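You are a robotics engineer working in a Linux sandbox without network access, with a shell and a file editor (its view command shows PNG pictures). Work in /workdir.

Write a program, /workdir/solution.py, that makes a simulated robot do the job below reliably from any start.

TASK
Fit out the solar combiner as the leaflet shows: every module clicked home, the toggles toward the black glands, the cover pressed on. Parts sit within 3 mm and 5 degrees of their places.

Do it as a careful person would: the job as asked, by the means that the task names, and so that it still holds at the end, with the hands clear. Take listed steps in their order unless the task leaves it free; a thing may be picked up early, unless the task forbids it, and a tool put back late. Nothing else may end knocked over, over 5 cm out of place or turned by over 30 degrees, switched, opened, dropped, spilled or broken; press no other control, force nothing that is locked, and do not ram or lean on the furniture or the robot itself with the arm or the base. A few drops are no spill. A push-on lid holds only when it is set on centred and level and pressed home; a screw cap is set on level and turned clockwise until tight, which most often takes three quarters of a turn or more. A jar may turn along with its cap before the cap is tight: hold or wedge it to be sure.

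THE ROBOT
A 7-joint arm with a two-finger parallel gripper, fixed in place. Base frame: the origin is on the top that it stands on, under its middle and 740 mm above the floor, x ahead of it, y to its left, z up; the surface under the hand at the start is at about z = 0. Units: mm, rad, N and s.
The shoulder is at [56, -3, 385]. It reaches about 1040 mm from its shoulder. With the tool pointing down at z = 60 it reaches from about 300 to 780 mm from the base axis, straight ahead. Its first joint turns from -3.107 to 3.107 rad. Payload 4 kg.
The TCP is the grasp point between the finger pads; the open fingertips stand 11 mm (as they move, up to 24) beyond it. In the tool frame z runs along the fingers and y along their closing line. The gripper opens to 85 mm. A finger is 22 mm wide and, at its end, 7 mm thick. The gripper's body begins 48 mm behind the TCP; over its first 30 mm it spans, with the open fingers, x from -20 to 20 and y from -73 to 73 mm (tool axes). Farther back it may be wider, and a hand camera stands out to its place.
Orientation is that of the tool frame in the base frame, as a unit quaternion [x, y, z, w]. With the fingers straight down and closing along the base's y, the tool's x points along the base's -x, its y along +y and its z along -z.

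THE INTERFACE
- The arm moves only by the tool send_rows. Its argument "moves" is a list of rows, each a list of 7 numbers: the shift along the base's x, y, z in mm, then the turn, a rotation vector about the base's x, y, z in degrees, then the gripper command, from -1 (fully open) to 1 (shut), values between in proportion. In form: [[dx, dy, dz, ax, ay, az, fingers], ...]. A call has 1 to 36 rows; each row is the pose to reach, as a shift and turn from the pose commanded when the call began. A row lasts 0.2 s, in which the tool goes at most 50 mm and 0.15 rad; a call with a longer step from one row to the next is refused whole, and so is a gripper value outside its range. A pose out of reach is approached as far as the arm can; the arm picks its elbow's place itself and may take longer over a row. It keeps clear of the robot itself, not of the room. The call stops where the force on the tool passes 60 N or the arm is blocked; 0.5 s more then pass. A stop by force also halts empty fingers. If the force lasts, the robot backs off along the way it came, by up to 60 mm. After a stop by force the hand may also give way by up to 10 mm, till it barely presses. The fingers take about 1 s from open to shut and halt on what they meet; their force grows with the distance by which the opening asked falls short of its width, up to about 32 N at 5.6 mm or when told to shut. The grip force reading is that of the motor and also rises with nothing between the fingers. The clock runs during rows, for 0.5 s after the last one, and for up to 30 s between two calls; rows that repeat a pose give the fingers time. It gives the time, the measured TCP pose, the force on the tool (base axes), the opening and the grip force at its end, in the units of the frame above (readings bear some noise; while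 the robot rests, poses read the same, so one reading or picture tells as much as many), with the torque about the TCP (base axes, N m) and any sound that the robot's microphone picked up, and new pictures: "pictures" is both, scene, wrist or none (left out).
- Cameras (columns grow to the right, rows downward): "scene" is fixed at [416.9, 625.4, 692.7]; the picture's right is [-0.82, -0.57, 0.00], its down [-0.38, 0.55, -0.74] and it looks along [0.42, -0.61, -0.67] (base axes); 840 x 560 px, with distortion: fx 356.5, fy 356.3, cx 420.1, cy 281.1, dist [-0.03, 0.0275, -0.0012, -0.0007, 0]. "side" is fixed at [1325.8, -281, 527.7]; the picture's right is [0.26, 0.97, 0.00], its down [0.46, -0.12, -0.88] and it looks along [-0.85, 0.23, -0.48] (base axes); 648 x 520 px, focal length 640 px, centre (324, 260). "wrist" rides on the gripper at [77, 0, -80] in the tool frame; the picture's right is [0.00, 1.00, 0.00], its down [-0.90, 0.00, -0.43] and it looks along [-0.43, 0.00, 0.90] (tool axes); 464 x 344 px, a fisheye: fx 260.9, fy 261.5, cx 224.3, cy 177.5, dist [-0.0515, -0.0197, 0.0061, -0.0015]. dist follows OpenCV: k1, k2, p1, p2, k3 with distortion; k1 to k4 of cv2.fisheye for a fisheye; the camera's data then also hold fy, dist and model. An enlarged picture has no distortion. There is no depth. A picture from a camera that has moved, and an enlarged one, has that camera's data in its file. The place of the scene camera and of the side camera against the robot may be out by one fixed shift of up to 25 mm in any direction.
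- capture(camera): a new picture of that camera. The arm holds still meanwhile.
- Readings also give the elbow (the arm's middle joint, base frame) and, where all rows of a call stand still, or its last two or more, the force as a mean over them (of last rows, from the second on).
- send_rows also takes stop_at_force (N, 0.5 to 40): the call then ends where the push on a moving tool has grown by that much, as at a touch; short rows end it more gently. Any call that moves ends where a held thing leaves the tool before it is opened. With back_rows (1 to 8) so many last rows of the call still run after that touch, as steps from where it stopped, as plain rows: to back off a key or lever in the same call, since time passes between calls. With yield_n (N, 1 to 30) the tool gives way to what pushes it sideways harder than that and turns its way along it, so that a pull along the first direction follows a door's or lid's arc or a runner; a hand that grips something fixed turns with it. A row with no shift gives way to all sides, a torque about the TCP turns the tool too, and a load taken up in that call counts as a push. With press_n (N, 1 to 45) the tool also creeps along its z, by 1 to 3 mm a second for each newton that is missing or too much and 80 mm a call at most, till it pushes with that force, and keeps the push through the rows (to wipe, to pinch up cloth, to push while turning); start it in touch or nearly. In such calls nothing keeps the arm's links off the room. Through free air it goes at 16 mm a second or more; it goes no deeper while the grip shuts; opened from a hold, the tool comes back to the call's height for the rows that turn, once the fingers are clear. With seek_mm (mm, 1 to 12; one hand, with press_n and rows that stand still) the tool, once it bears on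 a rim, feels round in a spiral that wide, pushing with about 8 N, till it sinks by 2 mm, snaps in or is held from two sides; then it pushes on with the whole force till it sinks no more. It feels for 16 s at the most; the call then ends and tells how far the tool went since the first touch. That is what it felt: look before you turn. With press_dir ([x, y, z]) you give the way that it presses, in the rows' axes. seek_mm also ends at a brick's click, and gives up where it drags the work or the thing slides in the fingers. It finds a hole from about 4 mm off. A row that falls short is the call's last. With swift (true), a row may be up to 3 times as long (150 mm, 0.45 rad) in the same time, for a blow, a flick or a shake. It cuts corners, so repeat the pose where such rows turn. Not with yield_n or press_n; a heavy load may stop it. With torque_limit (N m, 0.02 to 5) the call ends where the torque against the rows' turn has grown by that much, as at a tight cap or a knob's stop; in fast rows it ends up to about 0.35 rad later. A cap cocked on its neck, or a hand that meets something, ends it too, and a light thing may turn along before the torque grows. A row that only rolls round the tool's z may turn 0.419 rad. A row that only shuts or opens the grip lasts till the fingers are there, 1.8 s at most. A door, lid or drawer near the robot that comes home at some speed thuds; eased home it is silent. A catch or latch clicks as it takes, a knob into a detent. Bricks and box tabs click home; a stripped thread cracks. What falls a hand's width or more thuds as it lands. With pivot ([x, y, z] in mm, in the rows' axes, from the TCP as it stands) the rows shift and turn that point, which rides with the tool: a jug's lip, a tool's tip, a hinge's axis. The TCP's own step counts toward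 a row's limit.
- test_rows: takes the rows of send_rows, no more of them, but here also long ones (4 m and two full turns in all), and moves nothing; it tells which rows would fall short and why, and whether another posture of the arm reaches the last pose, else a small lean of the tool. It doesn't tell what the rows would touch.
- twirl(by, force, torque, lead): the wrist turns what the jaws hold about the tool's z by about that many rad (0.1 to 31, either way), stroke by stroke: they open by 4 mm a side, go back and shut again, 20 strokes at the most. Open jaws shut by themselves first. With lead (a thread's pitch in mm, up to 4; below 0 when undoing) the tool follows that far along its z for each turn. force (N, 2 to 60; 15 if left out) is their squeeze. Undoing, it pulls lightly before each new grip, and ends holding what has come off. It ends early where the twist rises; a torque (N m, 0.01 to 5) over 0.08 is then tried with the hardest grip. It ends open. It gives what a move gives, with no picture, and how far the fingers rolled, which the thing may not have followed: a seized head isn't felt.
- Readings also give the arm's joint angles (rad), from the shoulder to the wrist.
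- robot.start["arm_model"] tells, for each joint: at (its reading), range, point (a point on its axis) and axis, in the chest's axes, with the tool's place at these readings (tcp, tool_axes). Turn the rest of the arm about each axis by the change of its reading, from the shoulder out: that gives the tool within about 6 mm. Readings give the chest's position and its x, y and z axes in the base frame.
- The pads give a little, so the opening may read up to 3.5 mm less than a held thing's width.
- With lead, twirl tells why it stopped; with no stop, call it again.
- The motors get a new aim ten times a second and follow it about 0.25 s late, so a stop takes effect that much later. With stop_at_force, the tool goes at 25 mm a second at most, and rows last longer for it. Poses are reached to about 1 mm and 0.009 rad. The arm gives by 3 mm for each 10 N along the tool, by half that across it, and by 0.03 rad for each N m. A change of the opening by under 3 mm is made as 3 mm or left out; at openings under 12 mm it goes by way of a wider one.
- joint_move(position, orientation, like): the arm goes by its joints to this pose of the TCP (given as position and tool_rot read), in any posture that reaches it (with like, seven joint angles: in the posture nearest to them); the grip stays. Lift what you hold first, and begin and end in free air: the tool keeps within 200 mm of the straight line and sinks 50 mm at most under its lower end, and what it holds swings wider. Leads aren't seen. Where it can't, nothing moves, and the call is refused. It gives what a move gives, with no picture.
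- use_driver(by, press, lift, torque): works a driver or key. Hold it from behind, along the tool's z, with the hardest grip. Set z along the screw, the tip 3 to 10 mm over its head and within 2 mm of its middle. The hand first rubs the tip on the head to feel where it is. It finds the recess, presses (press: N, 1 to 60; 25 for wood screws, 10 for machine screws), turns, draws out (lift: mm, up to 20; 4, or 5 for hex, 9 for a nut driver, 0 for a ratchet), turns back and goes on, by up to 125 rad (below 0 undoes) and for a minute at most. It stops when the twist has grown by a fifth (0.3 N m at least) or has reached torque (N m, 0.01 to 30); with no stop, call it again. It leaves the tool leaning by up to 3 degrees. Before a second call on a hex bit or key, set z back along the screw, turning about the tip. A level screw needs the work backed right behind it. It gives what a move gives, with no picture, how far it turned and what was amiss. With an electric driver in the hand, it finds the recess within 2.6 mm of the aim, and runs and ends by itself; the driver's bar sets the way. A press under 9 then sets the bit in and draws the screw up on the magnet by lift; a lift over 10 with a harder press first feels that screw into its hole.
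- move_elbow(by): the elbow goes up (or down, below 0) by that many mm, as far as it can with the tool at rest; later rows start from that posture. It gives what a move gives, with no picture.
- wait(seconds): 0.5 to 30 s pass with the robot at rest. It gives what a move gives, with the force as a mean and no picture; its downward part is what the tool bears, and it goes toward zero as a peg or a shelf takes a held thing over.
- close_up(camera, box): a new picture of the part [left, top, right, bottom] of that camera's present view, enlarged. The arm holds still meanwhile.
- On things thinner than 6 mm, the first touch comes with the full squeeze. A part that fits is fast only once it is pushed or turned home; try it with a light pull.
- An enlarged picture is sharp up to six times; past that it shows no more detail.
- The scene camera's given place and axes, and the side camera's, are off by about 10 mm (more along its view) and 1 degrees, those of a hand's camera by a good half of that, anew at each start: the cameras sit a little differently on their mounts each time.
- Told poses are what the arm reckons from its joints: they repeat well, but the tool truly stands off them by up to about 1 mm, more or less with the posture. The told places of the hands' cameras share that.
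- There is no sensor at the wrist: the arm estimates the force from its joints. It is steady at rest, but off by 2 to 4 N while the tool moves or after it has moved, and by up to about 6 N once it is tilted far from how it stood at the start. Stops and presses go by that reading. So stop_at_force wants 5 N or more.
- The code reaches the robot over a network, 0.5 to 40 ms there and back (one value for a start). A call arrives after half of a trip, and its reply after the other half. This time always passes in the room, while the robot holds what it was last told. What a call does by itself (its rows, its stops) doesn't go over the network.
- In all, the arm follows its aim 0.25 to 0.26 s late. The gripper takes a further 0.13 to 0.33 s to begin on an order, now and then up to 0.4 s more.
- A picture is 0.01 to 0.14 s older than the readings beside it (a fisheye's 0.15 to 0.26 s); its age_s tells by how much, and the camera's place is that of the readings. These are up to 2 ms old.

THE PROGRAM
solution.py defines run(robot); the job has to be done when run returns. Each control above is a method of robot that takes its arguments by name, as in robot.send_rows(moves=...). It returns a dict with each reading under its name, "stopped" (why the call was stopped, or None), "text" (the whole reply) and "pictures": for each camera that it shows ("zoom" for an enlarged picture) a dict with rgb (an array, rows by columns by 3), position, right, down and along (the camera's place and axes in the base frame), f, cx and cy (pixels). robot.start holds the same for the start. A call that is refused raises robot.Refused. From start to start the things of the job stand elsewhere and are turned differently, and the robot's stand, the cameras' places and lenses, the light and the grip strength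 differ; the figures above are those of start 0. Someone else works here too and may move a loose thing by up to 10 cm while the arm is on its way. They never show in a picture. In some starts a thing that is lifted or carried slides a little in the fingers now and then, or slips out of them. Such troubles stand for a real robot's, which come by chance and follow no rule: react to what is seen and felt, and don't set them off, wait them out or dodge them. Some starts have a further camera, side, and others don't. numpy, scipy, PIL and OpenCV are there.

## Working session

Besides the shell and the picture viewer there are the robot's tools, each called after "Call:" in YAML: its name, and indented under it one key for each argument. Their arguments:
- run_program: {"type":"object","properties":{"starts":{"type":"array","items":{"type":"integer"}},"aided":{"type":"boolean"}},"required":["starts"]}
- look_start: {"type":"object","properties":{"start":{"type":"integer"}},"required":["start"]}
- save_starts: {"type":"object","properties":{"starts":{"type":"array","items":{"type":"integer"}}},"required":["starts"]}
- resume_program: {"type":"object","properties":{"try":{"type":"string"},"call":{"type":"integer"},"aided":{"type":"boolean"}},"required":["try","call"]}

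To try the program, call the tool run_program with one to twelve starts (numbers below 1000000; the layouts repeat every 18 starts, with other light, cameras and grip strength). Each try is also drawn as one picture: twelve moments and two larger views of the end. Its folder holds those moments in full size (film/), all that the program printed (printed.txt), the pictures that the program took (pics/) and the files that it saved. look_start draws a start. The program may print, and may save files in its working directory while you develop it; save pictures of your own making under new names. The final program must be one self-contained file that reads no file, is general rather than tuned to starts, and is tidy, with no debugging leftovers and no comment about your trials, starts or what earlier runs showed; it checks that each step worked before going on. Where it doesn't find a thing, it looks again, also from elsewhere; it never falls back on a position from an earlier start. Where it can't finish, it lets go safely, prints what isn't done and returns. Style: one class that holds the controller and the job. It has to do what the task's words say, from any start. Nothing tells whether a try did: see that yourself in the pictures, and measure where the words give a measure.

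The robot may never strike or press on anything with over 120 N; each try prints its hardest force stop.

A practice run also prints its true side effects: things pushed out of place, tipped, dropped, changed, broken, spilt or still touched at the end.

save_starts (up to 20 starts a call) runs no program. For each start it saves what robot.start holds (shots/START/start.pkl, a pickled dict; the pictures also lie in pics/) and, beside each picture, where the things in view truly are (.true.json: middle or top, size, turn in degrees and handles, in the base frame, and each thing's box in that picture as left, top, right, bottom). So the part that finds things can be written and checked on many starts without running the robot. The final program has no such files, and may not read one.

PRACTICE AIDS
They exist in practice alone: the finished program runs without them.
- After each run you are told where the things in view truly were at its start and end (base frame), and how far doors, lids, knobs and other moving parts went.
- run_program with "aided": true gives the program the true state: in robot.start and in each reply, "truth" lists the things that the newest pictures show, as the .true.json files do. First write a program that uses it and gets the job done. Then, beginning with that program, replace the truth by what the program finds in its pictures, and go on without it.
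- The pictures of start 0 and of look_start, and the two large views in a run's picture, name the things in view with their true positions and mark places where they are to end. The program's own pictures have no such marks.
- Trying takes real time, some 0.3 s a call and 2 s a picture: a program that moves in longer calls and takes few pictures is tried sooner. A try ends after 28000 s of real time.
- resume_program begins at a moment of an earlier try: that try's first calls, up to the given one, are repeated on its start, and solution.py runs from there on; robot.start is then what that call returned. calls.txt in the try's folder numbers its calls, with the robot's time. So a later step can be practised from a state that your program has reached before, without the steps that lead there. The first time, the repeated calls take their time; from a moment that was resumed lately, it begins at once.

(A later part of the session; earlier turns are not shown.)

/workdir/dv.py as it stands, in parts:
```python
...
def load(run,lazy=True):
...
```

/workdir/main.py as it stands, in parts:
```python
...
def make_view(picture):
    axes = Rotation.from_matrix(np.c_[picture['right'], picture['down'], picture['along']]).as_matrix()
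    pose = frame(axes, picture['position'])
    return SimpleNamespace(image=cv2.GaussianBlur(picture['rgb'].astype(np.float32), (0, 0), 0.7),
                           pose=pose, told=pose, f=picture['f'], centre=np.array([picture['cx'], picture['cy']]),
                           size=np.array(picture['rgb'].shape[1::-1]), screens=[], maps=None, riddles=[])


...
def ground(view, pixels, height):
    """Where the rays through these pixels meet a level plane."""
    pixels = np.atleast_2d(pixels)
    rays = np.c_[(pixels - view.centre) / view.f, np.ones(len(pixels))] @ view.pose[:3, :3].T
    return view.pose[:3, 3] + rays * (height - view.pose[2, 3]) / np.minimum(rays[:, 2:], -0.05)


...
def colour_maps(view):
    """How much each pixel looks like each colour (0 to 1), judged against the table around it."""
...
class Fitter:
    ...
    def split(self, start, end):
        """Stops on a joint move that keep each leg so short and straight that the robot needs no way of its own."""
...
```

```bash
cd /workdir && cat pm.py; ls runs/060_start403/pics | wc -l; ls runs/060_start403/pics | sed -n 1,12p; python3 - <<'EOF'
import glob,cv2,numpy as np
fs=sorted(glob.glob('/workdir/runs/060_start403/pics/*zoom*.png'),key=lambda f:int(f.split('/')[-1].split('_')[0]))
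print(len(fs))
sel=fs[95:175]
ims=[]
for f in sel:
    im=cv2.resize(cv2.imread(f),(150,150),interpolation=cv2.INTER_AREA); cv2.putText(im,f.split('/')[-1].split('_')[0],(2,14),0,0.5,(0,255,255),1); ims.append(im)
while len(ims)%10: ims.append(np.zeros_like(ims[0]))
cv2.imwrite('/workdir/v/a.png',np.vstack([np.hstack(ims[i:i+10]) for i in range(0,len(ims),10)]))
EOF
```

```text
import sys,cv2,glob,numpy as np,re
run=sys.argv[1]; want=[int(a) for a in sys.argv[2:]]
fs={int(re.findall(r'(\d+)_zoom',f)[0]):f for f in glob.glob(f'runs/{run}/pics/*_zoom.png')}
ks=sorted(fs); ims=[]
for w in want:
    k=min(ks,key=lambda k:abs(k-w)); im=cv2.imread(fs[k]); s=320/max(im.shape[:2]); im=cv2.resize(im,None,fx=s,fy=s)
    t=np.zeros((320,320,3),np.uint8); t[:im.shape[0],:im.shape[1]]=im; cv2.putText(t,str(k),(5,20),0,.6,(0,255,255),2); ims.append(t)
while len(ims)%4: ims.append(np.zeros((320,320,3),np.uint8))
cv2.imwrite('v/a.png',np.vstack([np.hstack(ims[i:i+4]) for i in range(0,len(ims),4)]))
print(ks[:3],len(ks),[k for k in ks if 560<k<700])
306
000_scene.json
000_scene.png
000_side.json
000_side.png
000_wrist.json
000_wrist.png
002_zoom.json
002_zoom.png
006_zoom.json
006_zoom.png
011_zoom.json
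011_zoom.png
150
```

View /workdir/v/a.png

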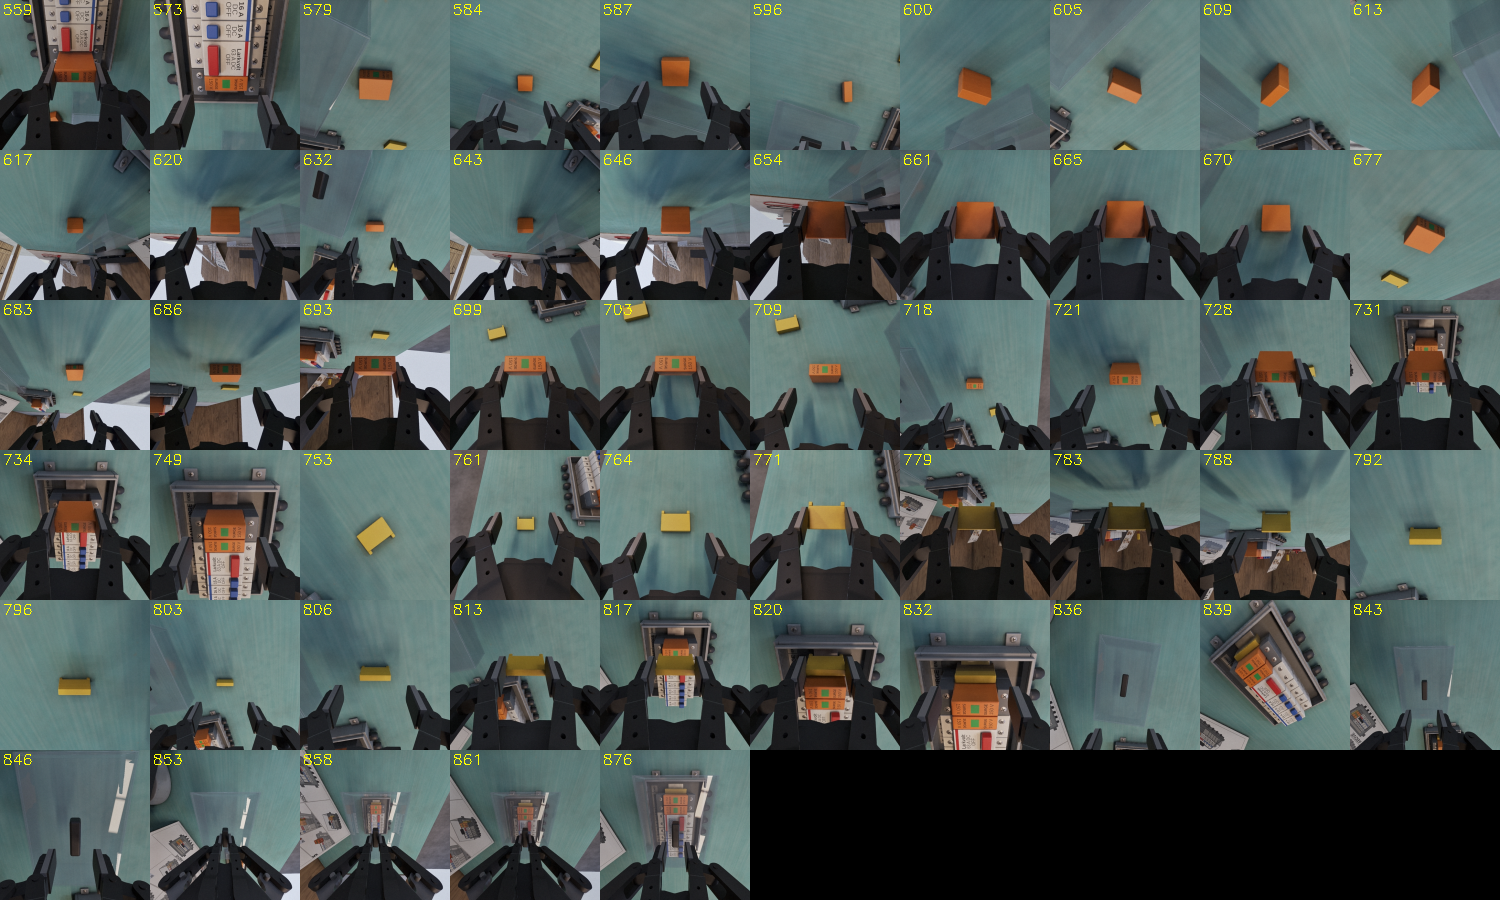

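```bash
cd /workdir && cp sol_dev.py solution.py && cat solution.py && python3 pm.py 060_start403 579 584 587 596 617 620 632 646
```

```text
import sys; sys.path.insert(0,'/workdir')
from dev1 import run
[2, 6, 11] 150 [573, 579, 584, 587, 596, 600, 605, 609, 613, 617, 620, 632, 643, 646, 654, 661, 665, 670, 677, 683, 686, 693, 699]
```

View /workdir/v/a.png

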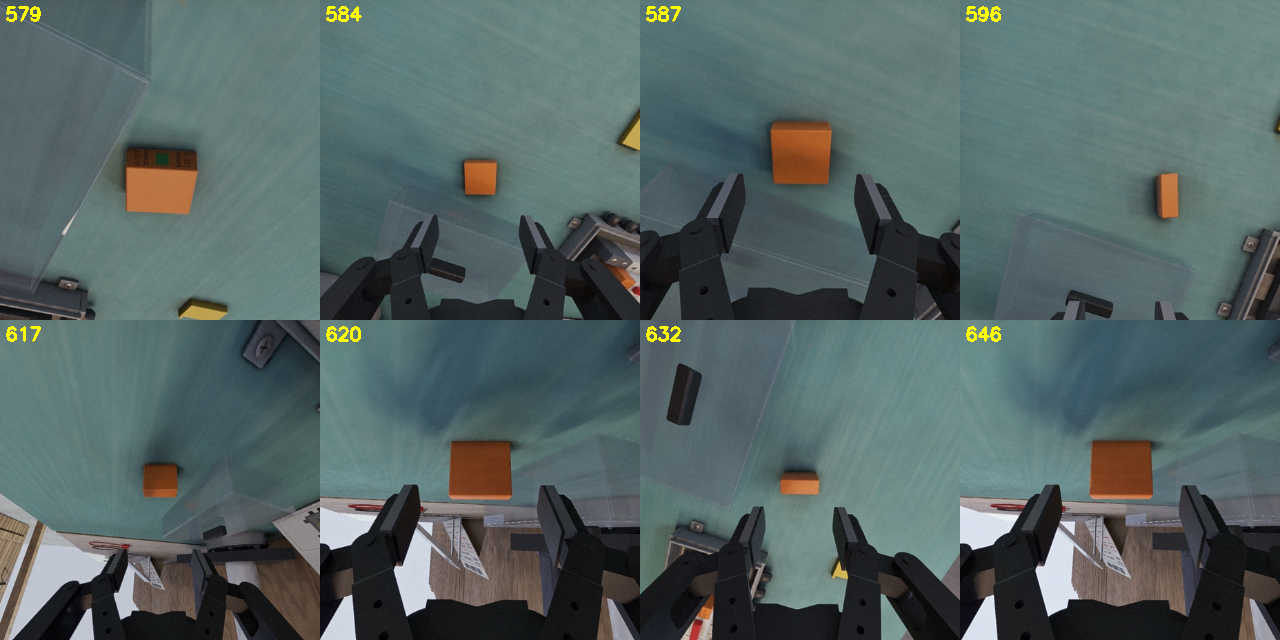

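Call:
run_program:
  starts: [403]
  aided: true

```text
start 403: the program ran to its end; ended at 1216 s after 757 calls; force stops 0; side effects: none; picture: runs/061_start403/film.png
truly, at the start (base frame, mm): string breaker middle [720.0, -26.0, 36.0], turned 145.0 degrees; string breaker middle [740.0, -103.0, 36.0], turned 162.0 degrees; string breaker middle [860.0, -172.0, 36.0], turned 98.0 degrees; string breaker middle [908.0, -251.0, 36.0], turned 103.0 degrees; main isolator middle [720.0, -301.0, 18.0], turned 33.0 degrees; surge base middle [655.0, -415.0, 18.0], turned -86.0 degrees; surge cartridge middle [434.0, 148.0, 9.0], turned -24.0 degrees; surge cartridge middle [520.0, 214.0, 9.0], turned 31.0 degrees; end stop middle [642.0, 122.0, 5.0], turned 137.0 degrees; clear cover middle [347.0, 63.0, 39.0], turned 132.0 degrees; leaflet middle [316.0, -271.0, 133.0], turned 150.0 degrees
truly, at the end (base frame, mm): string breaker middle [618.0, -130.0, 43.0], turned 135.0 degrees; string breaker middle [631.0, -143.0, 43.0], turned 135.0 degrees; string breaker middle [593.0, -105.0, 43.0], turned 135.0 degrees; string breaker middle [605.0, -117.0, 43.0], turned 135.0 degrees; main isolator middle [573.0, -86.0, 43.0], turned 135.0 degrees; surge base middle [548.0, -60.0, 30.0], turned 135.0 degrees; surge cartridge middle [541.0, -54.0, 51.0], turned 135.0 degrees; surge cartridge middle [555.0, -67.0, 51.0], turned 135.0 degrees; end stop middle [532.0, -44.0, 24.0], turned 135.0 degrees; clear cover middle [583.0, -95.0, 65.0], turned 135.0 degrees; leaflet middle [316.0, -271.0, 133.0], turned 150.0 degrees
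done seated 10 picks 19 troubles 0 cpu 45 wall 477
```

```bash
cd /workdir && python3 - <<'EOF'
import json,cv2,numpy as np
import main as M
for n,h in ((579,9),(584,9),(587,9),(596,22),(600,22),(605,22),(632,22)):
    j=json.load(open(f'runs/060_start403/pics/{n}_zoom.json')); im=cv2.imread(f'runs/060_start403/pics/{n}_zoom.png')[...,::-1]
    j['rgb']=im; v=M.make_view(j); m=M.colour_maps(v)['orange']>0.5
    c,l,st,ce=cv2.connectedComponentsWithStats(m.astype(np.uint8)); k=1+st[1:,4].argmax()
    print(n,M.ground(v,ce[k],h).round(),v.pose[:3,3].round(),v.pose[:3,2].round(2))
EOF
grep -n -i -A3 "PICK cartr" runs/061_start403/out.txt | cut -c1-150; awk '$1>=530 && $1<=560' runs/060_start403/calls.txt
```

```text
579 [[437. 147.   9.]] [254. 213. 198.] [ 0.82 -0.3  -0.49]
584 [[435. 147.   9.]] [464. 217. 209.] [-0.18 -0.39 -0.9 ]
587 [[435. 150.   9.]] [465. 217. 144.] [-0.18 -0.39 -0.9 ]
596 [[476. 113.  22.]] [435. 149. 338.] [-0.13 -0.24 -0.96]
600 [[472. 116.  22.]] [669. 117. 211.] [-0.87  0.   -0.49]
605 [[481. 119.  22.]] [340. 117. 254.] [ 0.71  0.   -0.7 ]
632 [[477. 117.  22.]] [422. 144. 233.] [ 0.24 -0.12 -0.96]
124:[459 730s] PICK cartr:le(521,213)1.07* w 45 tilt 45
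125-[475 759s]   hold [ 0.1 -0.3  0.1 -0.  -0.1  0. ] 0.72 open 44.9
126-[475 759s] put_down upright
127-[482 770s]   hold [0. 0. 0. 0. 0. 0.] 0.82 open 44.9
--
130:[492 788s] PICK cartr:up(514,97)0.95* w 45 tilt 0
131-[508 814s]   hold [ 0.4 -0.2  0.1  0.  -0.  -0. ] 0.89 open 44.9
132-[508 814s] push_home
133-[511 818s]   hold [0. 0. 0. 0. 0. 0.] 0.87 open 44.9
--
146:[533 849s] PICK cartr:le(434,147)1.11* w 42 tilt 0
147-[548 876s]   hold [ 0.2  0.1 -0.2 -0.  -0.   0. ] 0.94 open 42.0
148-[548 876s] put_down left
149-[551 880s]   hold [0. 0. 0. 0. 0. 0.] 0.87 open 42.0
--
152:[561 897s] PICK cartr:le(495,159)0.96* w 45 tilt 45
153-[579 928s]   hold [-0.1 -0.   0.3 -0.  -0.   0. ] 0.82 open 44.9
154-[579 928s] put_down upright
155-[587 943s]   hold [0. 0. 0. 0. 0. 0.] 0.71 open 44.9
--
158:[597 961s] PICK cartr:up(494,160)0.93* w 45 tilt 0
159-[612 986s]   hold [-0.2  0.   0.3  0.   0.  -0. ] 0.86 open 44.9
160-[612 986s] push_home
161-[615 990s]   hold [0. 0. 0. 0. 0. 0.] 0.82 open 44.9
530 840.5 s send_rows
531 841.5 s wait
532 841.6 s close_up
533 846.4 s send_rows
534 847.5 s wait
535 847.5 s close_up
536 848.7 s send_rows
537 851.0 s send_rows
538 852.4 s send_rows
539 853.7 s send_rows
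540 856.4 s send_rows
541 859.6 s send_rows
542 861.3 s joint_move
543 862.3 s wait
544 862.3 s close_up
545 865.6 s joint_move
546 868.1 s joint_move
547 869.1 s wait
548 869.2 s close_up
549 875.9 s joint_move
550 879.9 s joint_move
551 881.0 s wait
552 881.0 s close_up
553 884.6 s joint_move
554 887.4 s joint_move
555 888.4 s wait
556 888.4 s close_up
557 891.8 s joint_move
558 894.4 s joint_move
559 895.4 s wait
560 895.5 s close_up
```

```bash
cd /workdir && echo >> src/p4.py && ./build.sh && grep -n -B2 -- '# ------* planning' main.py && cp main.py solution.py && python3 -c "import solution" && md5sum main.py solution.py
```

```text
1485-                break
1486-
1487:    # ------------------------------------------------------------ planning
c07956146e75b3e49c11f13a17f1b12e  main.py
c07956146e75b3e49c11f13a17f1b12e  solution.py
```

Call:
run_program:
  starts: [406,407,408,409,410,411]

```text
start 406: the program ran to its end; ended at 1120 s after 719 calls; force stops 0; side effects: none; picture: runs/062_start406/film.png
truly, at the start (base frame, mm): string breaker middle [477.0, 34.0, 36.0], turned 77.0 degrees; string breaker middle [355.0, 57.0, 36.0], turned 46.0 degrees; string breaker middle [438.0, -51.0, 36.0], turned 15.0 degrees; string breaker middle [207.0, -20.0, 36.0], turned 70.0 degrees; main isolator middle [311.0, 251.0, 18.0], turned 11.0 degrees; surge base middle [154.0, 184.0, 18.0], turned 53.0 degrees; surge cartridge middle [603.0, 158.0, 9.0], turned 175.0 degrees; surge cartridge middle [403.0, 325.0, 9.0], turned -114.0 degrees; end stop middle [676.0, 266.0, 5.0], turned -32.0 degrees; clear cover middle [617.0, 446.0, 39.0], turned 48.0 degrees
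truly, at the end (base frame, mm): string breaker middle [448.0, 173.0, 43.0], turned 45.0 degrees; string breaker middle [423.0, 147.0, 43.0], turned 45.0 degrees; string breaker middle [436.0, 160.0, 43.0], turned 45.0 degrees; string breaker middle [461.0, 185.0, 43.0], turned 45.0 degrees; main isolator middle [480.0, 204.0, 43.0], turned 45.0 degrees; surge base middle [506.0, 230.0, 30.0], turned 45.0 degrees; surge cartridge middle [499.0, 223.0, 51.0], turned 45.0 degrees; surge cartridge middle [511.0, 236.0, 51.0], turned -135.0 degrees; end stop middle [522.0, 246.0, 24.0], turned -135.0 degrees; clear cover middle [470.0, 194.0, 65.0], turned 45.0 degrees; leaflet middle [267.0, 474.0, 133.0], turned 45.0 degrees
All parts have clicked home and the cover is on.

start 407: the simulator could not run this start; take another

start 408: the program ran to its end; ended at 1330 s after 768 calls; force stops 0; side effects: none; picture: runs/062_start408/film.png
truly, at the start (base frame, mm): string breaker middle [624.0, 368.0, 36.0], turned -178.0 degrees; string breaker middle [700.0, 293.0, 36.0], turned -164.0 degrees; string breaker middle [679.0, 466.0, 36.0], turned -179.0 degrees; string breaker middle [803.0, 455.0, 36.0], turned -163.0 degrees; main isolator middle [548.0, 216.0, 18.0], turned 78.0 degrees; surge base middle [796.0, 306.0, 18.0], turned -19.0 degrees; surge cartridge middle [495.0, 495.0, 9.0], turned 99.0 degrees; surge cartridge middle [605.0, 456.0, 9.0], turned 98.0 degrees; end stop middle [359.0, 202.0, 5.0], turned -174.0 degrees; clear cover middle [187.0, 347.0, 39.0], turned -157.0 degrees; leaflet middle [463.0, -5.0, 133.0], turned 172.0 degrees
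truly, at the end (base frame, mm): string breaker middle [529.0, 345.0, 43.0], turned 180.0 degrees; string breaker middle [547.0, 345.0, 43.0], turned 180.0 degrees; string breaker middle [511.0, 345.0, 43.0], turned 180.0 degrees; string breaker middle [493.0, 345.0, 43.0], turned -180.0 degrees; main isolator middle [466.0, 345.0, 43.0], turned -180.0 degrees; surge base middle [430.0, 345.0, 30.0], turned 0.0 degrees; surge cartridge middle [439.0, 345.0, 51.0], turned 0.0 degrees; surge cartridge middle [421.0, 345.0, 51.0], turned -180.0 degrees; end stop middle [407.0, 345.0, 24.0], turned -180.0 degrees; clear cover middle [480.0, 345.0, 65.0], turned -180.0 degrees; leaflet middle [463.0, -5.0, 133.0], turned 172.0 degrees
All parts have clicked home and the cover is on.

start 409: the program ran to its end; ended at 1489 s after 948 calls; force stops 0; side effects: none; picture: runs/062_start409/film.png
truly, at the start (base frame, mm): string breaker middle [635.0, 31.0, 36.0], turned 118.0 degrees; string breaker middle [735.0, -17.0, 36.0], turned 153.0 degrees; string breaker middle [672.0, -118.0, 36.0], turned 155.0 degrees; string breaker middle [712.0, -283.0, 36.0], turned 126.0 degrees; main isolator middle [542.0, -269.0, 18.0], turned 6.0 degrees; surge base middle [811.0, -142.0, 18.0], turned 125.0 degrees; surge cartridge middle [374.0, 136.0, 9.0], turned -36.0 degrees; surge cartridge middle [431.0, 258.0, 9.0], turned -93.0 degrees; end stop middle [342.0, 206.0, 5.0], turned 59.0 degrees; clear cover middle [391.0, -140.0, 39.0], turned -42.0 degrees
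truly, at the end (base frame, mm): string breaker middle [560.0, -72.0, 43.0], turned 135.0 degrees; string breaker middle [547.0, -59.0, 43.0], turned 135.0 degrees; string breaker middle [535.0, -47.0, 43.0], turned 135.0 degrees; string breaker middle [522.0, -34.0, 43.0], turned 135.0 degrees; main isolator middle [503.0, -15.0, 43.0], turned 135.0 degrees; surge base middle [477.0, 11.0, 30.0], turned -45.0 degrees; surge cartridge middle [483.0, 5.0, 51.0], turned 135.0 degrees; surge cartridge middle [470.0, 17.0, 51.0], turned 135.0 degrees; end stop middle [461.0, 27.0, 24.0], turned 135.0 degrees; clear cover middle [513.0, -25.0, 65.0], turned -45.0 degrees; leaflet middle [301.0, -321.0, 133.0], turned 134.0 degrees
Trouble: the hand did not get through (stopped in row 2: the held thing left the tool; the commanded pose is now the measured one).
Trouble: the hand did not get through (stopped in row 3: the held thing left the tool; the commanded pose is now the measured one).
Trouble: the breaker has moved in the fingers.
Trouble: the breaker has moved in the fingers.
Trouble: the hand did not get through (stopped in row 3: the held thing left the tool; the commanded pose is now the measured one).
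Trouble: the arm did not get there (the held thing left the tool; the commanded pose is now the measured one).
Trouble: the cartridge has moved in the fingers.
Trouble: the cartridge has moved in the fingers.
Trouble: the cover is not where it was.
All parts have clicked home and the cover is on.

start 410: the program ran to its end; ended at 1232 s after 778 calls; force stops 0; side effects: none; picture: runs/062_start410/film.png
truly, at the start (base frame, mm): string breaker middle [601.0, 485.0, 36.0], turned 176.0 degrees; string breaker middle [631.0, 269.0, 36.0], turned 146.0 degrees; string breaker middle [737.0, 390.0, 36.0], turned -169.0 degrees; string breaker middle [806.0, 416.0, 36.0], turned 143.0 degrees; main isolator middle [429.0, 525.0, 18.0], turned 56.0 degrees; surge base middle [774.0, 224.0, 18.0], turned -53.0 degrees; surge cartridge middle [358.0, 167.0, 9.0], turned 42.0 degrees; surge cartridge middle [244.0, 553.0, 9.0], turned 147.0 degrees; end stop middle [536.0, 538.0, 5.0], turned 59.0 degrees; clear cover middle [196.0, 343.0, 39.0], turned 3.0 degrees
truly, at the end (base frame, mm): string breaker middle [547.0, 345.0, 43.0], turned 180.0 degrees; string breaker middle [529.0, 345.0, 43.0], turned -180.0 degrees; string breaker middle [493.0, 345.0, 43.0], turned -180.0 degrees; string breaker middle [511.0, 345.0, 43.0], turned -180.0 degrees; main isolator middle [466.0, 345.0, 43.0], turned -180.0 degrees; surge base middle [430.0, 345.0, 30.0], turned -180.0 degrees; surge cartridge middle [440.0, 345.0, 51.0], turned -180.0 degrees; surge cartridge middle [420.0, 345.0, 51.0], turned 180.0 degrees; end stop middle [407.0, 345.0, 24.0], turned 180.0 degrees; clear cover middle [480.0, 345.0, 65.0], turned 0.0 degrees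; leaflet middle [489.0, -25.0, 133.0], turned -179.0 degrees
All parts have clicked home and the cover is on.

start 411: the program ran to its end; ended at 1190 s after 736 calls; force stops 0; side effects: none; picture: runs/062_start411/film.png
truly, at the start (base frame, mm): string breaker middle [461.0, 430.0, 36.0], turned -172.0 degrees; string breaker middle [543.0, 379.0, 36.0], turned -166.0 degrees; string breaker middle [506.0, 505.0, 36.0], turned -127.0 degrees; string breaker middle [591.0, 416.0, 36.0], turned -140.0 degrees; main isolator middle [618.0, 604.0, 18.0], turned -120.0 degrees; surge base middle [713.0, 319.0, 18.0], turned 76.0 degrees; surge cartridge middle [545.0, 117.0, 9.0], turned 170.0 degrees; surge cartridge middle [255.0, 264.0, 9.0], turned -54.0 degrees; end stop middle [313.0, 162.0, 5.0], turned 160.0 degrees; clear cover middle [322.0, -25.0, 39.0], turned -140.0 degrees
truly, at the end (base frame, mm): string breaker middle [496.0, 277.0, 43.0], turned -135.0 degrees; string breaker middle [484.0, 264.0, 43.0], turned -135.0 degrees; string breaker middle [458.0, 239.0, 43.0], turned -135.0 degrees; string breaker middle [471.0, 252.0, 43.0], turned -135.0 degrees; main isolator middle [439.0, 220.0, 43.0], turned -135.0 degrees; surge base middle [414.0, 194.0, 30.0], turned -135.0 degrees; surge cartridge middle [407.0, 188.0, 51.0], turned -135.0 degrees; surge cartridge middle [420.0, 201.0, 51.0], turned -135.0 degrees; end stop middle [397.0, 178.0, 24.0], turned -135.0 degrees; clear cover middle [449.0, 230.0, 65.0], turned -135.0 degrees; leaflet middle [727.0, 88.0, 133.0], turned -135.0 degrees
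Trouble: the surge base is not where it was.
Trouble: the end stop has moved in the fingers.
All parts have clicked home and the cover is on.
```

Call:
run_program:
  starts: [412,413,414,415,416,417,425]

```text
start 412: the program ran to its end; ended at 1140 s after 748 calls; force stops 0; side effects: none; picture: runs/063_start412/film.png
truly, at the start (base frame, mm): string breaker middle [468.0, -82.0, 36.0], turned 11.0 degrees; string breaker middle [389.0, -16.0, 36.0], turned 33.0 degrees; string breaker middle [398.0, -145.0, 36.0], turned 79.0 degrees; string breaker middle [248.0, -123.0, 36.0], turned 60.0 degrees; main isolator middle [631.0, -27.0, 18.0], turned 155.0 degrees; surge base middle [233.0, 70.0, 18.0], turned -121.0 degrees; surge cartridge middle [422.0, 288.0, 9.0], turned -81.0 degrees; surge cartridge middle [763.0, 200.0, 9.0], turned -10.0 degrees; end stop middle [725.0, 73.0, 5.0], turned -8.0 degrees; clear cover middle [635.0, 356.0, 39.0], turned 50.0 degrees
truly, at the end (base frame, mm): string breaker middle [436.0, 89.0, 43.0], turned 45.0 degrees; string breaker middle [423.0, 76.0, 43.0], turned 45.0 degrees; string breaker middle [448.0, 102.0, 43.0], turned 45.0 degrees; string breaker middle [461.0, 115.0, 43.0], turned 45.0 degrees; main isolator middle [480.0, 134.0, 43.0], turned 45.0 degrees; surge base middle [506.0, 159.0, 30.0], turned 45.0 degrees; surge cartridge middle [511.0, 165.0, 51.0], turned 45.0 degrees; surge cartridge middle [499.0, 153.0, 51.0], turned -135.0 degrees; end stop middle [522.0, 175.0, 24.0], turned 45.0 degrees; clear cover middle [470.0, 124.0, 65.0], turned 45.0 degrees; leaflet middle [234.0, 379.0, 133.0], turned 57.0 degrees
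Trouble: the hand did not get through (stopped in row 4: the force on the tool changed by as much as was asked; the commanded pose now lies on the row's line, as far along as the tool got).
All parts have clicked home and the cover is on.

start 413: the program ran to its end; ended at 1667 s after 979 calls; force stops 0; side effects: none; picture: runs/063_start413/film.png
truly, at the start (base frame, mm): string breaker middle [617.0, 314.0, 36.0], turned -139.0 degrees; string breaker middle [684.0, 333.0, 36.0], turned 177.0 degrees; string breaker middle [726.0, 323.0, 36.0], turned -180.0 degrees; string breaker middle [800.0, 197.0, 36.0], turned -146.0 degrees; main isolator middle [686.0, 138.0, 18.0], turned 32.0 degrees; surge base middle [460.0, 114.0, 18.0], turned -121.0 degrees; surge cartridge middle [548.0, 398.0, 9.0], turned 70.0 degrees; surge cartridge middle [321.0, 439.0, 9.0], turned 121.0 degrees; end stop middle [101.0, 269.0, 5.0], turned 8.0 degrees; clear cover middle [287.0, 138.0, 39.0], turned 98.0 degrees
truly, at the end (base frame, mm): string breaker middle [547.0, 245.0, 43.0], turned 180.0 degrees; string breaker middle [529.0, 245.0, 43.0], turned 180.0 degrees; string breaker middle [493.0, 245.0, 43.0], turned 180.0 degrees; string breaker middle [511.0, 245.0, 43.0], turned 180.0 degrees; main isolator middle [466.0, 245.0, 43.0], turned 180.0 degrees; surge base middle [430.0, 245.0, 30.0], turned -180.0 degrees; surge cartridge middle [438.0, 245.0, 51.0], turned 0.0 degrees; surge cartridge middle [421.0, 245.0, 51.0], turned 0.0 degrees; end stop middle [407.0, 245.0, 24.0], turned 0.0 degrees; clear cover middle [480.0, 245.0, 65.0], turned -180.0 degrees; leaflet middle [440.0, -93.0, 133.0], turned 177.0 degrees
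Trouble: the breaker has moved in the fingers.
Trouble: the hand did not get through (stopped in row 2: the held thing left the tool; the commanded pose is now the measured one).
Trouble: the arm did not get there (the held thing left the tool; the commanded pose is now the measured one).
Trouble: the surge base is not where it was.
All parts have clicked home and the cover is on.

start 414: the program ran to its end; ended at 1239 s after 767 calls; force stops 0; side effects: none; picture: runs/063_start414/film.png
truly, at the start (base frame, mm): string breaker middle [694.0, -57.0, 36.0], turned 139.0 degrees; string breaker middle [767.0, -79.0, 36.0], turned 155.0 degrees; string breaker middle [683.0, -270.0, 36.0], turned 119.0 degrees; string breaker middle [841.0, -169.0, 36.0], turned 112.0 degrees; main isolator middle [723.0, -346.0, 18.0], turned -42.0 degrees; surge base middle [574.0, -226.0, 18.0], turned 77.0 degrees; surge cartridge middle [443.0, -109.0, 9.0], turned -140.0 degrees; surge cartridge middle [357.0, 91.0, 9.0], turned -54.0 degrees; end stop middle [297.0, 149.0, 5.0], turned -161.0 degrees; clear cover middle [496.0, 224.0, 39.0], turned -110.0 degrees; leaflet middle [315.0, -278.0, 133.0], turned 127.0 degrees
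truly, at the end (base frame, mm): string breaker middle [560.0, -72.0, 43.0], turned 135.0 degrees; string breaker middle [547.0, -59.0, 43.0], turned 135.0 degrees; string breaker middle [535.0, -47.0, 43.0], turned 135.0 degrees; string breaker middle [522.0, -34.0, 43.0], turned 135.0 degrees; main isolator middle [503.0, -15.0, 43.0], turned 135.0 degrees; surge base middle [477.0, 11.0, 30.0], turned 135.0 degrees; surge cartridge middle [471.0, 17.0, 51.0], turned 135.0 degrees; surge cartridge middle [484.0, 4.0, 51.0], turned 135.0 degrees; end stop middle [461.0, 27.0, 24.0], turned -45.0 degrees; clear cover middle [513.0, -25.0, 65.0], turned 135.0 degrees; leaflet middle [315.0, -278.0, 133.0], turned 127.0 degrees
All parts have clicked home and the cover is on.

start 415: the program ran to its end; ended at 1252 s after 785 calls; force stops 0; side effects: none; picture: runs/063_start415/film.png
truly, at the start (base frame, mm): string breaker middle [649.0, 80.0, 36.0], turned -176.0 degrees; string breaker middle [672.0, 177.0, 36.0], turned 149.0 degrees; string breaker middle [660.0, 278.0, 36.0], turned 163.0 degrees; string breaker middle [731.0, 63.0, 36.0], turned -148.0 degrees; main isolator middle [388.0, 280.0, 18.0], turned 104.0 degrees; surge base middle [520.0, 10.0, 18.0], turned 65.0 degrees; surge cartridge middle [135.0, 269.0, 9.0], turned -139.0 degrees; surge cartridge middle [511.0, 288.0, 9.0], turned -160.0 degrees; end stop middle [432.0, 26.0, 5.0], turned 41.0 degrees; clear cover middle [270.0, 29.0, 39.0], turned -159.0 degrees; leaflet middle [552.0, -189.0, 133.0], turned 179.0 degrees
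truly, at the end (base frame, mm): string breaker middle [511.0, 145.0, 43.0], turned -180.0 degrees; string breaker middle [493.0, 145.0, 43.0], turned -180.0 degrees; string breaker middle [547.0, 145.0, 43.0], turned -180.0 degrees; string breaker middle [529.0, 145.0, 43.0], turned -180.0 degrees; main isolator middle [466.0, 145.0, 43.0], turned -180.0 degrees; surge base middle [430.0, 145.0, 30.0], turned -180.0 degrees; surge cartridge middle [421.0, 145.0, 51.0], turned -180.0 degrees; surge cartridge middle [439.0, 145.0, 51.0], turned 180.0 degrees; end stop middle [407.0, 145.0, 24.0], turned 180.0 degrees; clear cover middle [480.0, 145.0, 65.0], turned -180.0 degrees; leaflet middle [552.0, -189.0, 133.0], turned 179.0 degrees
Trouble: the cartridge has moved in the fingers.
All parts have clicked home and the cover is on.

start 416: the program ran to its end; ended at 1447 s after 832 calls; force stops 0; side effects: none; picture: runs/063_start416/film.png
truly, at the start (base frame, mm): string breaker middle [578.0, 314.0, 36.0], turned -134.0 degrees; string breaker middle [658.0, 317.0, 36.0], turned -129.0 degrees; string breaker middle [708.0, 381.0, 36.0], turned -162.0 degrees; string breaker middle [573.0, 416.0, 36.0], turned -127.0 degrees; main isolator middle [555.0, 131.0, 18.0], turned 100.0 degrees; surge base middle [564.0, 517.0, 18.0], turned -130.0 degrees; surge cartridge middle [400.0, 477.0, 9.0], turned 106.0 degrees; surge cartridge middle [303.0, 268.0, 9.0], turned 161.0 degrees; end stop middle [394.0, 361.0, 5.0], turned -48.0 degrees; clear cover middle [321.0, -30.0, 39.0], turned -150.0 degrees; leaflet middle [626.0, -89.0, 133.0], turned -142.0 degrees
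truly, at the end (base frame, mm): string breaker middle [484.0, 265.0, 43.0], turned -135.0 degrees; string breaker middle [496.0, 277.0, 43.0], turned -135.0 degrees; string breaker middle [458.0, 239.0, 43.0], turned -135.0 degrees; string breaker middle [471.0, 252.0, 43.0], turned -135.0 degrees; main isolator middle [439.0, 220.0, 43.0], turned -135.0 degrees; surge base middle [414.0, 195.0, 30.0], turned -135.0 degrees; surge cartridge middle [420.0, 201.0, 51.0], turned -135.0 degrees; surge cartridge middle [407.0, 188.0, 51.0], turned -135.0 degrees; end stop middle [397.0, 178.0, 24.0], turned -135.0 degrees; clear cover middle [449.0, 230.0, 65.0], turned -135.0 degrees; leaflet middle [626.0, -89.0, 133.0], turned -142.0 degrees
Trouble: something is in the way to the surge base.
All parts have clicked home and the cover is on.

start 417: the program ran to its end; ended at 1410 s after 923 calls; force stops 0; side effects: none; picture: runs/063_start417/film.png
truly, at the start (base frame, mm): string breaker middle [369.0, 50.0, 36.0], turned 49.0 degrees; string breaker middle [464.0, -43.0, 36.0], turned 27.0 degrees; string breaker middle [390.0, -99.0, 36.0], turned 31.0 degrees; string breaker middle [371.0, -150.0, 36.0], turned 54.0 degrees; main isolator middle [589.0, -23.0, 18.0], turned 149.0 degrees; surge base middle [260.0, 100.0, 18.0], turned 122.0 degrees; surge cartridge middle [325.0, 186.0, 9.0], turned -21.0 degrees; surge cartridge middle [774.0, 130.0, 9.0], turned -173.0 degrees; end stop middle [676.0, 264.0, 5.0], turned 147.0 degrees; clear cover middle [619.0, 386.0, 39.0], turned 56.0 degrees
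truly, at the end (base frame, mm): string breaker middle [461.0, 115.0, 43.0], turned 45.0 degrees; string breaker middle [436.0, 89.0, 43.0], turned 45.0 degrees; string breaker middle [448.0, 102.0, 43.0], turned 45.0 degrees; string breaker middle [423.0, 76.0, 43.0], turned 45.0 degrees; main isolator middle [480.0, 134.0, 43.0], turned 45.0 degrees; surge base middle [506.0, 159.0, 30.0], turned -135.0 degrees; surge cartridge middle [499.0, 153.0, 51.0], turned 45.0 degrees; surge cartridge middle [511.0, 165.0, 51.0], turned -135.0 degrees; end stop middle [522.0, 175.0, 24.0], turned -135.0 degrees; clear cover middle [470.0, 124.0, 65.0], turned 45.0 degrees; leaflet middle [286.0, 381.0, 133.0], turned 46.0 degrees
Trouble: the breaker has moved in the fingers.
Trouble: the arm did not get there (the held thing left the tool; the commanded pose is now the measured one).
Trouble: the isolator has moved in the fingers.
Trouble: the surge base has moved in the fingers.
Trouble: the cartridge is not where it was.
Trouble: the cartridge is not where it was.
Trouble: the cartridge is not where it was.
All parts have clicked home and the cover is on.

start 425: the program ran to its end; ended at 1261 s after 802 calls; force stops 0; side effects: none; picture: runs/063_start425/film.png
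truly, at the start (base frame, mm): string breaker middle [640.0, 45.0, 36.0], turned 158.0 degrees; string breaker middle [697.0, 11.0, 36.0], turned 174.0 degrees; string breaker middle [774.0, -119.0, 36.0], turned 179.0 degrees; string breaker middle [835.0, -23.0, 36.0], turned -168.0 degrees; main isolator middle [693.0, -233.0, 18.0], turned -18.0 degrees; surge base middle [671.0, -122.0, 18.0], turned 123.0 degrees; surge cartridge middle [187.0, -202.0, 9.0], turned 127.0 degrees; surge cartridge middle [255.0, 22.0, 9.0], turned -81.0 degrees; end stop middle [273.0, -96.0, 5.0], turned 22.0 degrees; clear cover middle [341.0, -220.0, 39.0], turned 5.0 degrees
truly, at the end (base frame, mm): string breaker middle [547.0, -55.0, 43.0], turned 180.0 degrees; string breaker middle [529.0, -55.0, 43.0], turned -180.0 degrees; string breaker middle [511.0, -55.0, 43.0], turned -180.0 degrees; string breaker middle [493.0, -55.0, 43.0], turned -180.0 degrees; main isolator middle [466.0, -55.0, 43.0], turned -180.0 degrees; surge base middle [430.0, -55.0, 30.0], turned 180.0 degrees; surge cartridge middle [422.0, -55.0, 50.0], turned -180.0 degrees; surge cartridge middle [439.0, -55.0, 51.0], turned -180.0 degrees; end stop middle [407.0, -55.0, 24.0], turned 180.0 degrees; clear cover middle [480.0, -55.0, 65.0], turned 0.0 degrees; leaflet middle [492.0, -411.0, 133.0], turned -179.0 degrees
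Trouble: the end stop is not where it was.
All parts have clicked home and the cover is on.
```

```bash
cd /workdir; ls runs | grep -e _start407 -e _start212; ls runs/*_start407 2>/dev/null | head; tail -3 runs/*_start407/calls.txt runs/*_start407/printed.txt 2>/dev/null
```

```text
(no output)
```

```bash
cd /workdir && for d in runs/060_* runs/062_* runs/063_*; do echo "$d drops $(grep -c -e 'left the tool' -e 'slipped out' $d/printed.txt) slides $(grep -c 'moved in the fingers' $d/printed.txt) other $(grep Trouble $d/printed.txt | grep -vc -e 'left the tool' -e 'slipped out' -e 'moved in the fingers')"; done; python3 - <<'EOF'
import glob,cv2,numpy as np
fs=sorted(glob.glob('/workdir/runs/063_start412/pics/*zoom*.png'),key=lambda f:int(f.split('/')[-1].split('_')[0]))
print(len(fs))
ims=[]
for f in fs[10:]:
    im=cv2.resize(cv2.imread(f),(120,120),interpolation=cv2.INTER_AREA); cv2.putText(im,f.split('/')[-1].split('_')[0],(2,14),0,0.5,(0,255,255),1); ims.append(im)
while len(ims)%13: ims.append(np.zeros_like(ims[0]))
cv2.imwrite('/workdir/v/a.png',np.vstack([np.hstack(ims[i:i+13]) for i in range(0,len(ims),13)]))
EOF
```

```text
runs/060_start400 drops 4 slides 3 other 1
runs/060_start401 drops 3 slides 2 other 2
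runs/060_start402 drops 3 slides 1 other 1
runs/060_start403 drops 0 slides 0 other 3
runs/060_start404 drops 0 slides 0 other 1
runs/060_start405 drops 0 slides 0 other 0
runs/062_start406 drops 0 slides 0 other 0
runs/062_start408 drops 0 slides 0 other 0
runs/062_start409 drops 4 slides 4 other 1
runs/062_start410 drops 0 slides 0 other 0
runs/062_start411 drops 0 slides 1 other 1
runs/063_start412 drops 0 slides 0 other 1
runs/063_start413 drops 2 slides 1 other 1
runs/063_start414 drops 0 slides 0 other 0
runs/063_start415 drops 0 slides 1 other 0
runs/063_start416 drops 0 slides 0 other 1
runs/063_start417 drops 1 slides 3 other 3
runs/063_start425 drops 0 slides 0 other 1
141
```

View /workdir/v/a.png

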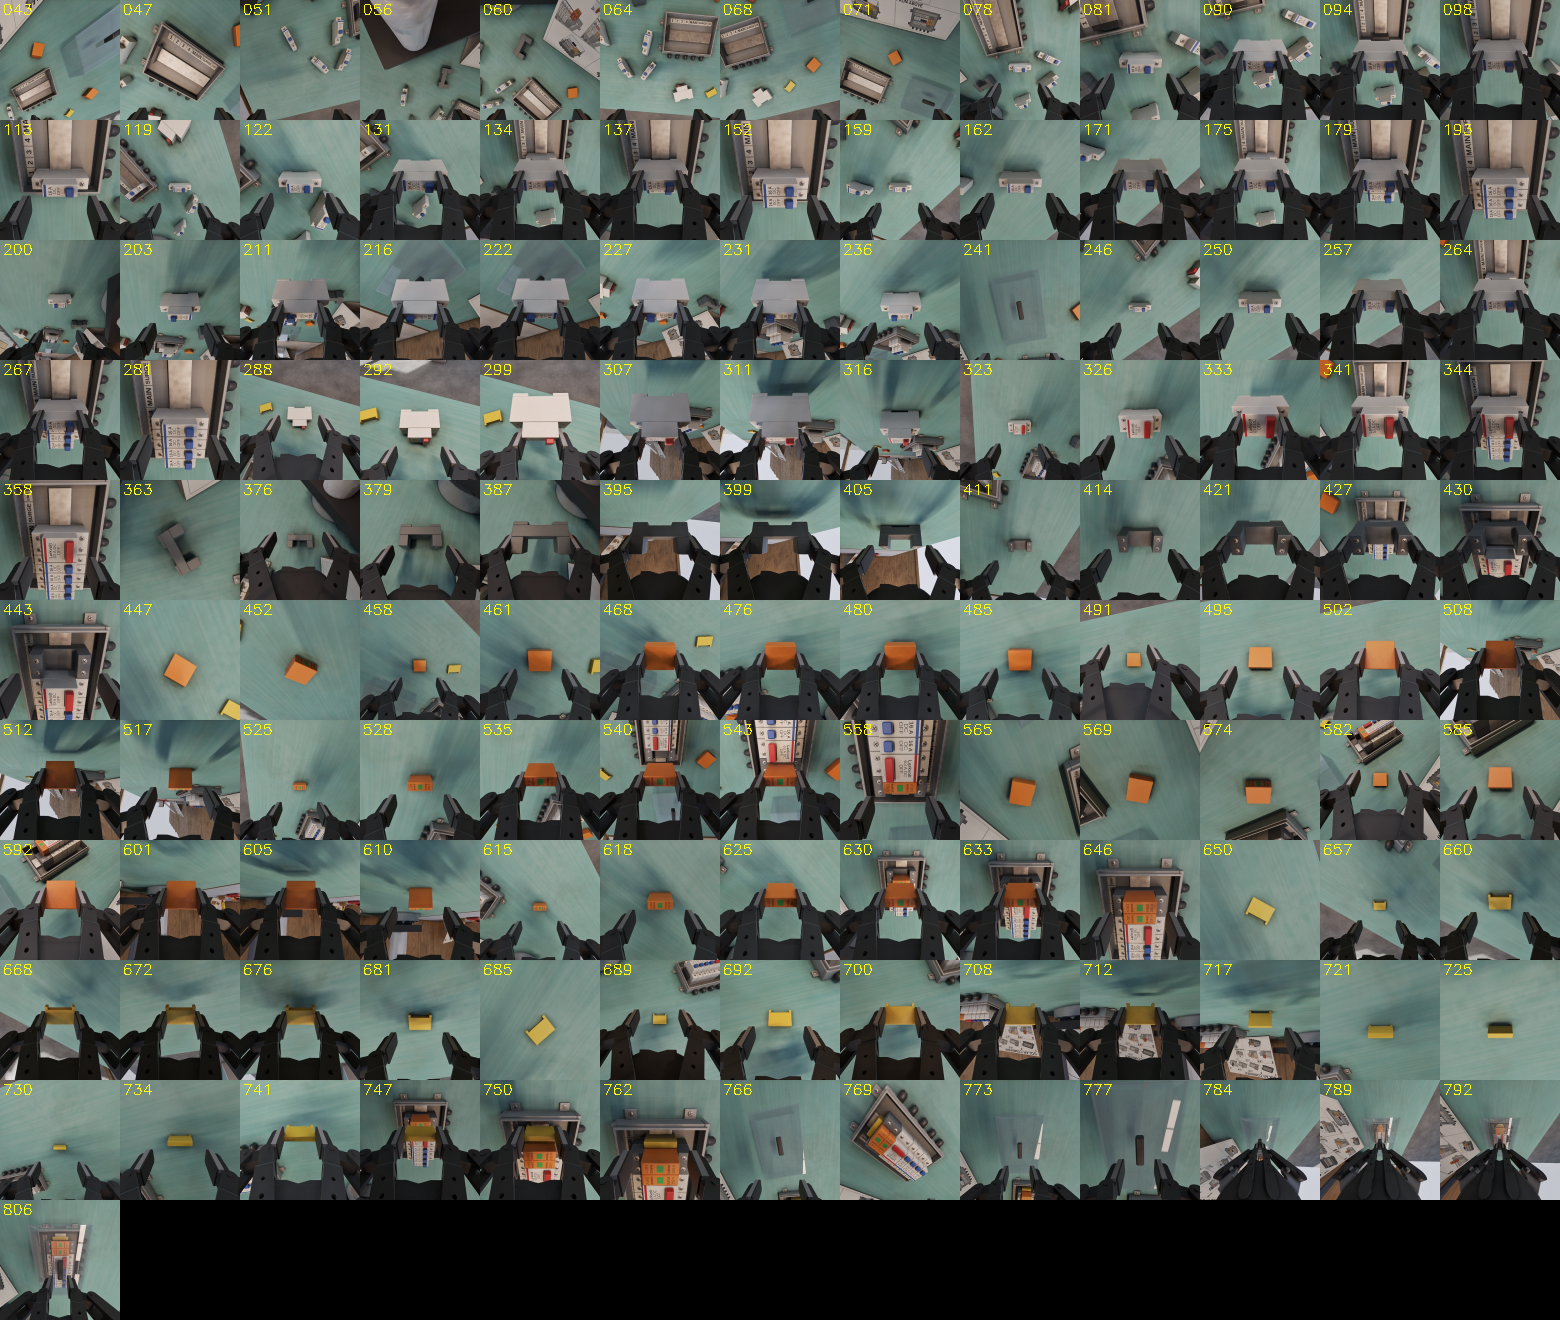

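```bash
cd /workdir && python3 - <<'EOF'
import json,cv2,numpy as np
import main as M
for n in (43,68,71,216,241,766):
    j=json.load(open(f'runs/063_start412/pics/{n:03d}_zoom.json')); im=cv2.imread(f'runs/063_start412/pics/{n:03d}_zoom.png')[...,::-1]
    j['rgb']=im; v=M.make_view(j); g=im.mean(2); m=(g<55).astype(np.uint8)
    c,l,st,ce=cv2.connectedComponentsWithStats(m)
    print(n,[(M.ground(v,ce[k],75)[0,:2].round().tolist(),int(st[k,4])) for k in range(1,c) if st[k,4]>300 and np.linalg.norm(M.ground(v,ce[k],75)[0,:2]-(635,356))<150])
EOF
cmp main.py solution.py && cmp solution.py runs/063_start425/solution.py && echo "solution.py is the tested file"; grep -n -e 'open(' -e '/workdir' -e 'truth' -e pickle solution.py; wc -l solution.py
```

```text
43 [([613.0, 342.0], 781)]
68 []
71 [([626.0, 360.0], 704), ([697.0, 393.0], 2209)]
216 [([624.0, 322.0], 433)]
241 [([642.0, 362.0], 445), ([558.0, 237.0], 347)]
766 [([642.0, 364.0], 565)]
solution.py is the tested file
1878 solution.py
```

```bash
cd /workdir && cp sol_dev.py solution.py && python3 - <<'EOF'
import glob,cv2,numpy as np
fs=sorted(glob.glob('/workdir/runs/063_start417/pics/*zoom*.png'),key=lambda f:int(f.split('/')[-1].split('_')[0]))
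ims=[]
for f in fs[-76:-16]:
    im=cv2.resize(cv2.imread(f),(130,130),interpolation=cv2.INTER_AREA); cv2.putText(im,f.split('/')[-1].split('_')[0],(2,14),0,0.5,(0,255,255),1); ims.append(im)
cv2.imwrite('/workdir/v/a.png',np.vstack([np.hstack(ims[i:i+12]) for i in range(0,len(ims),12)]))
EOF
```

```text
(no output)
```

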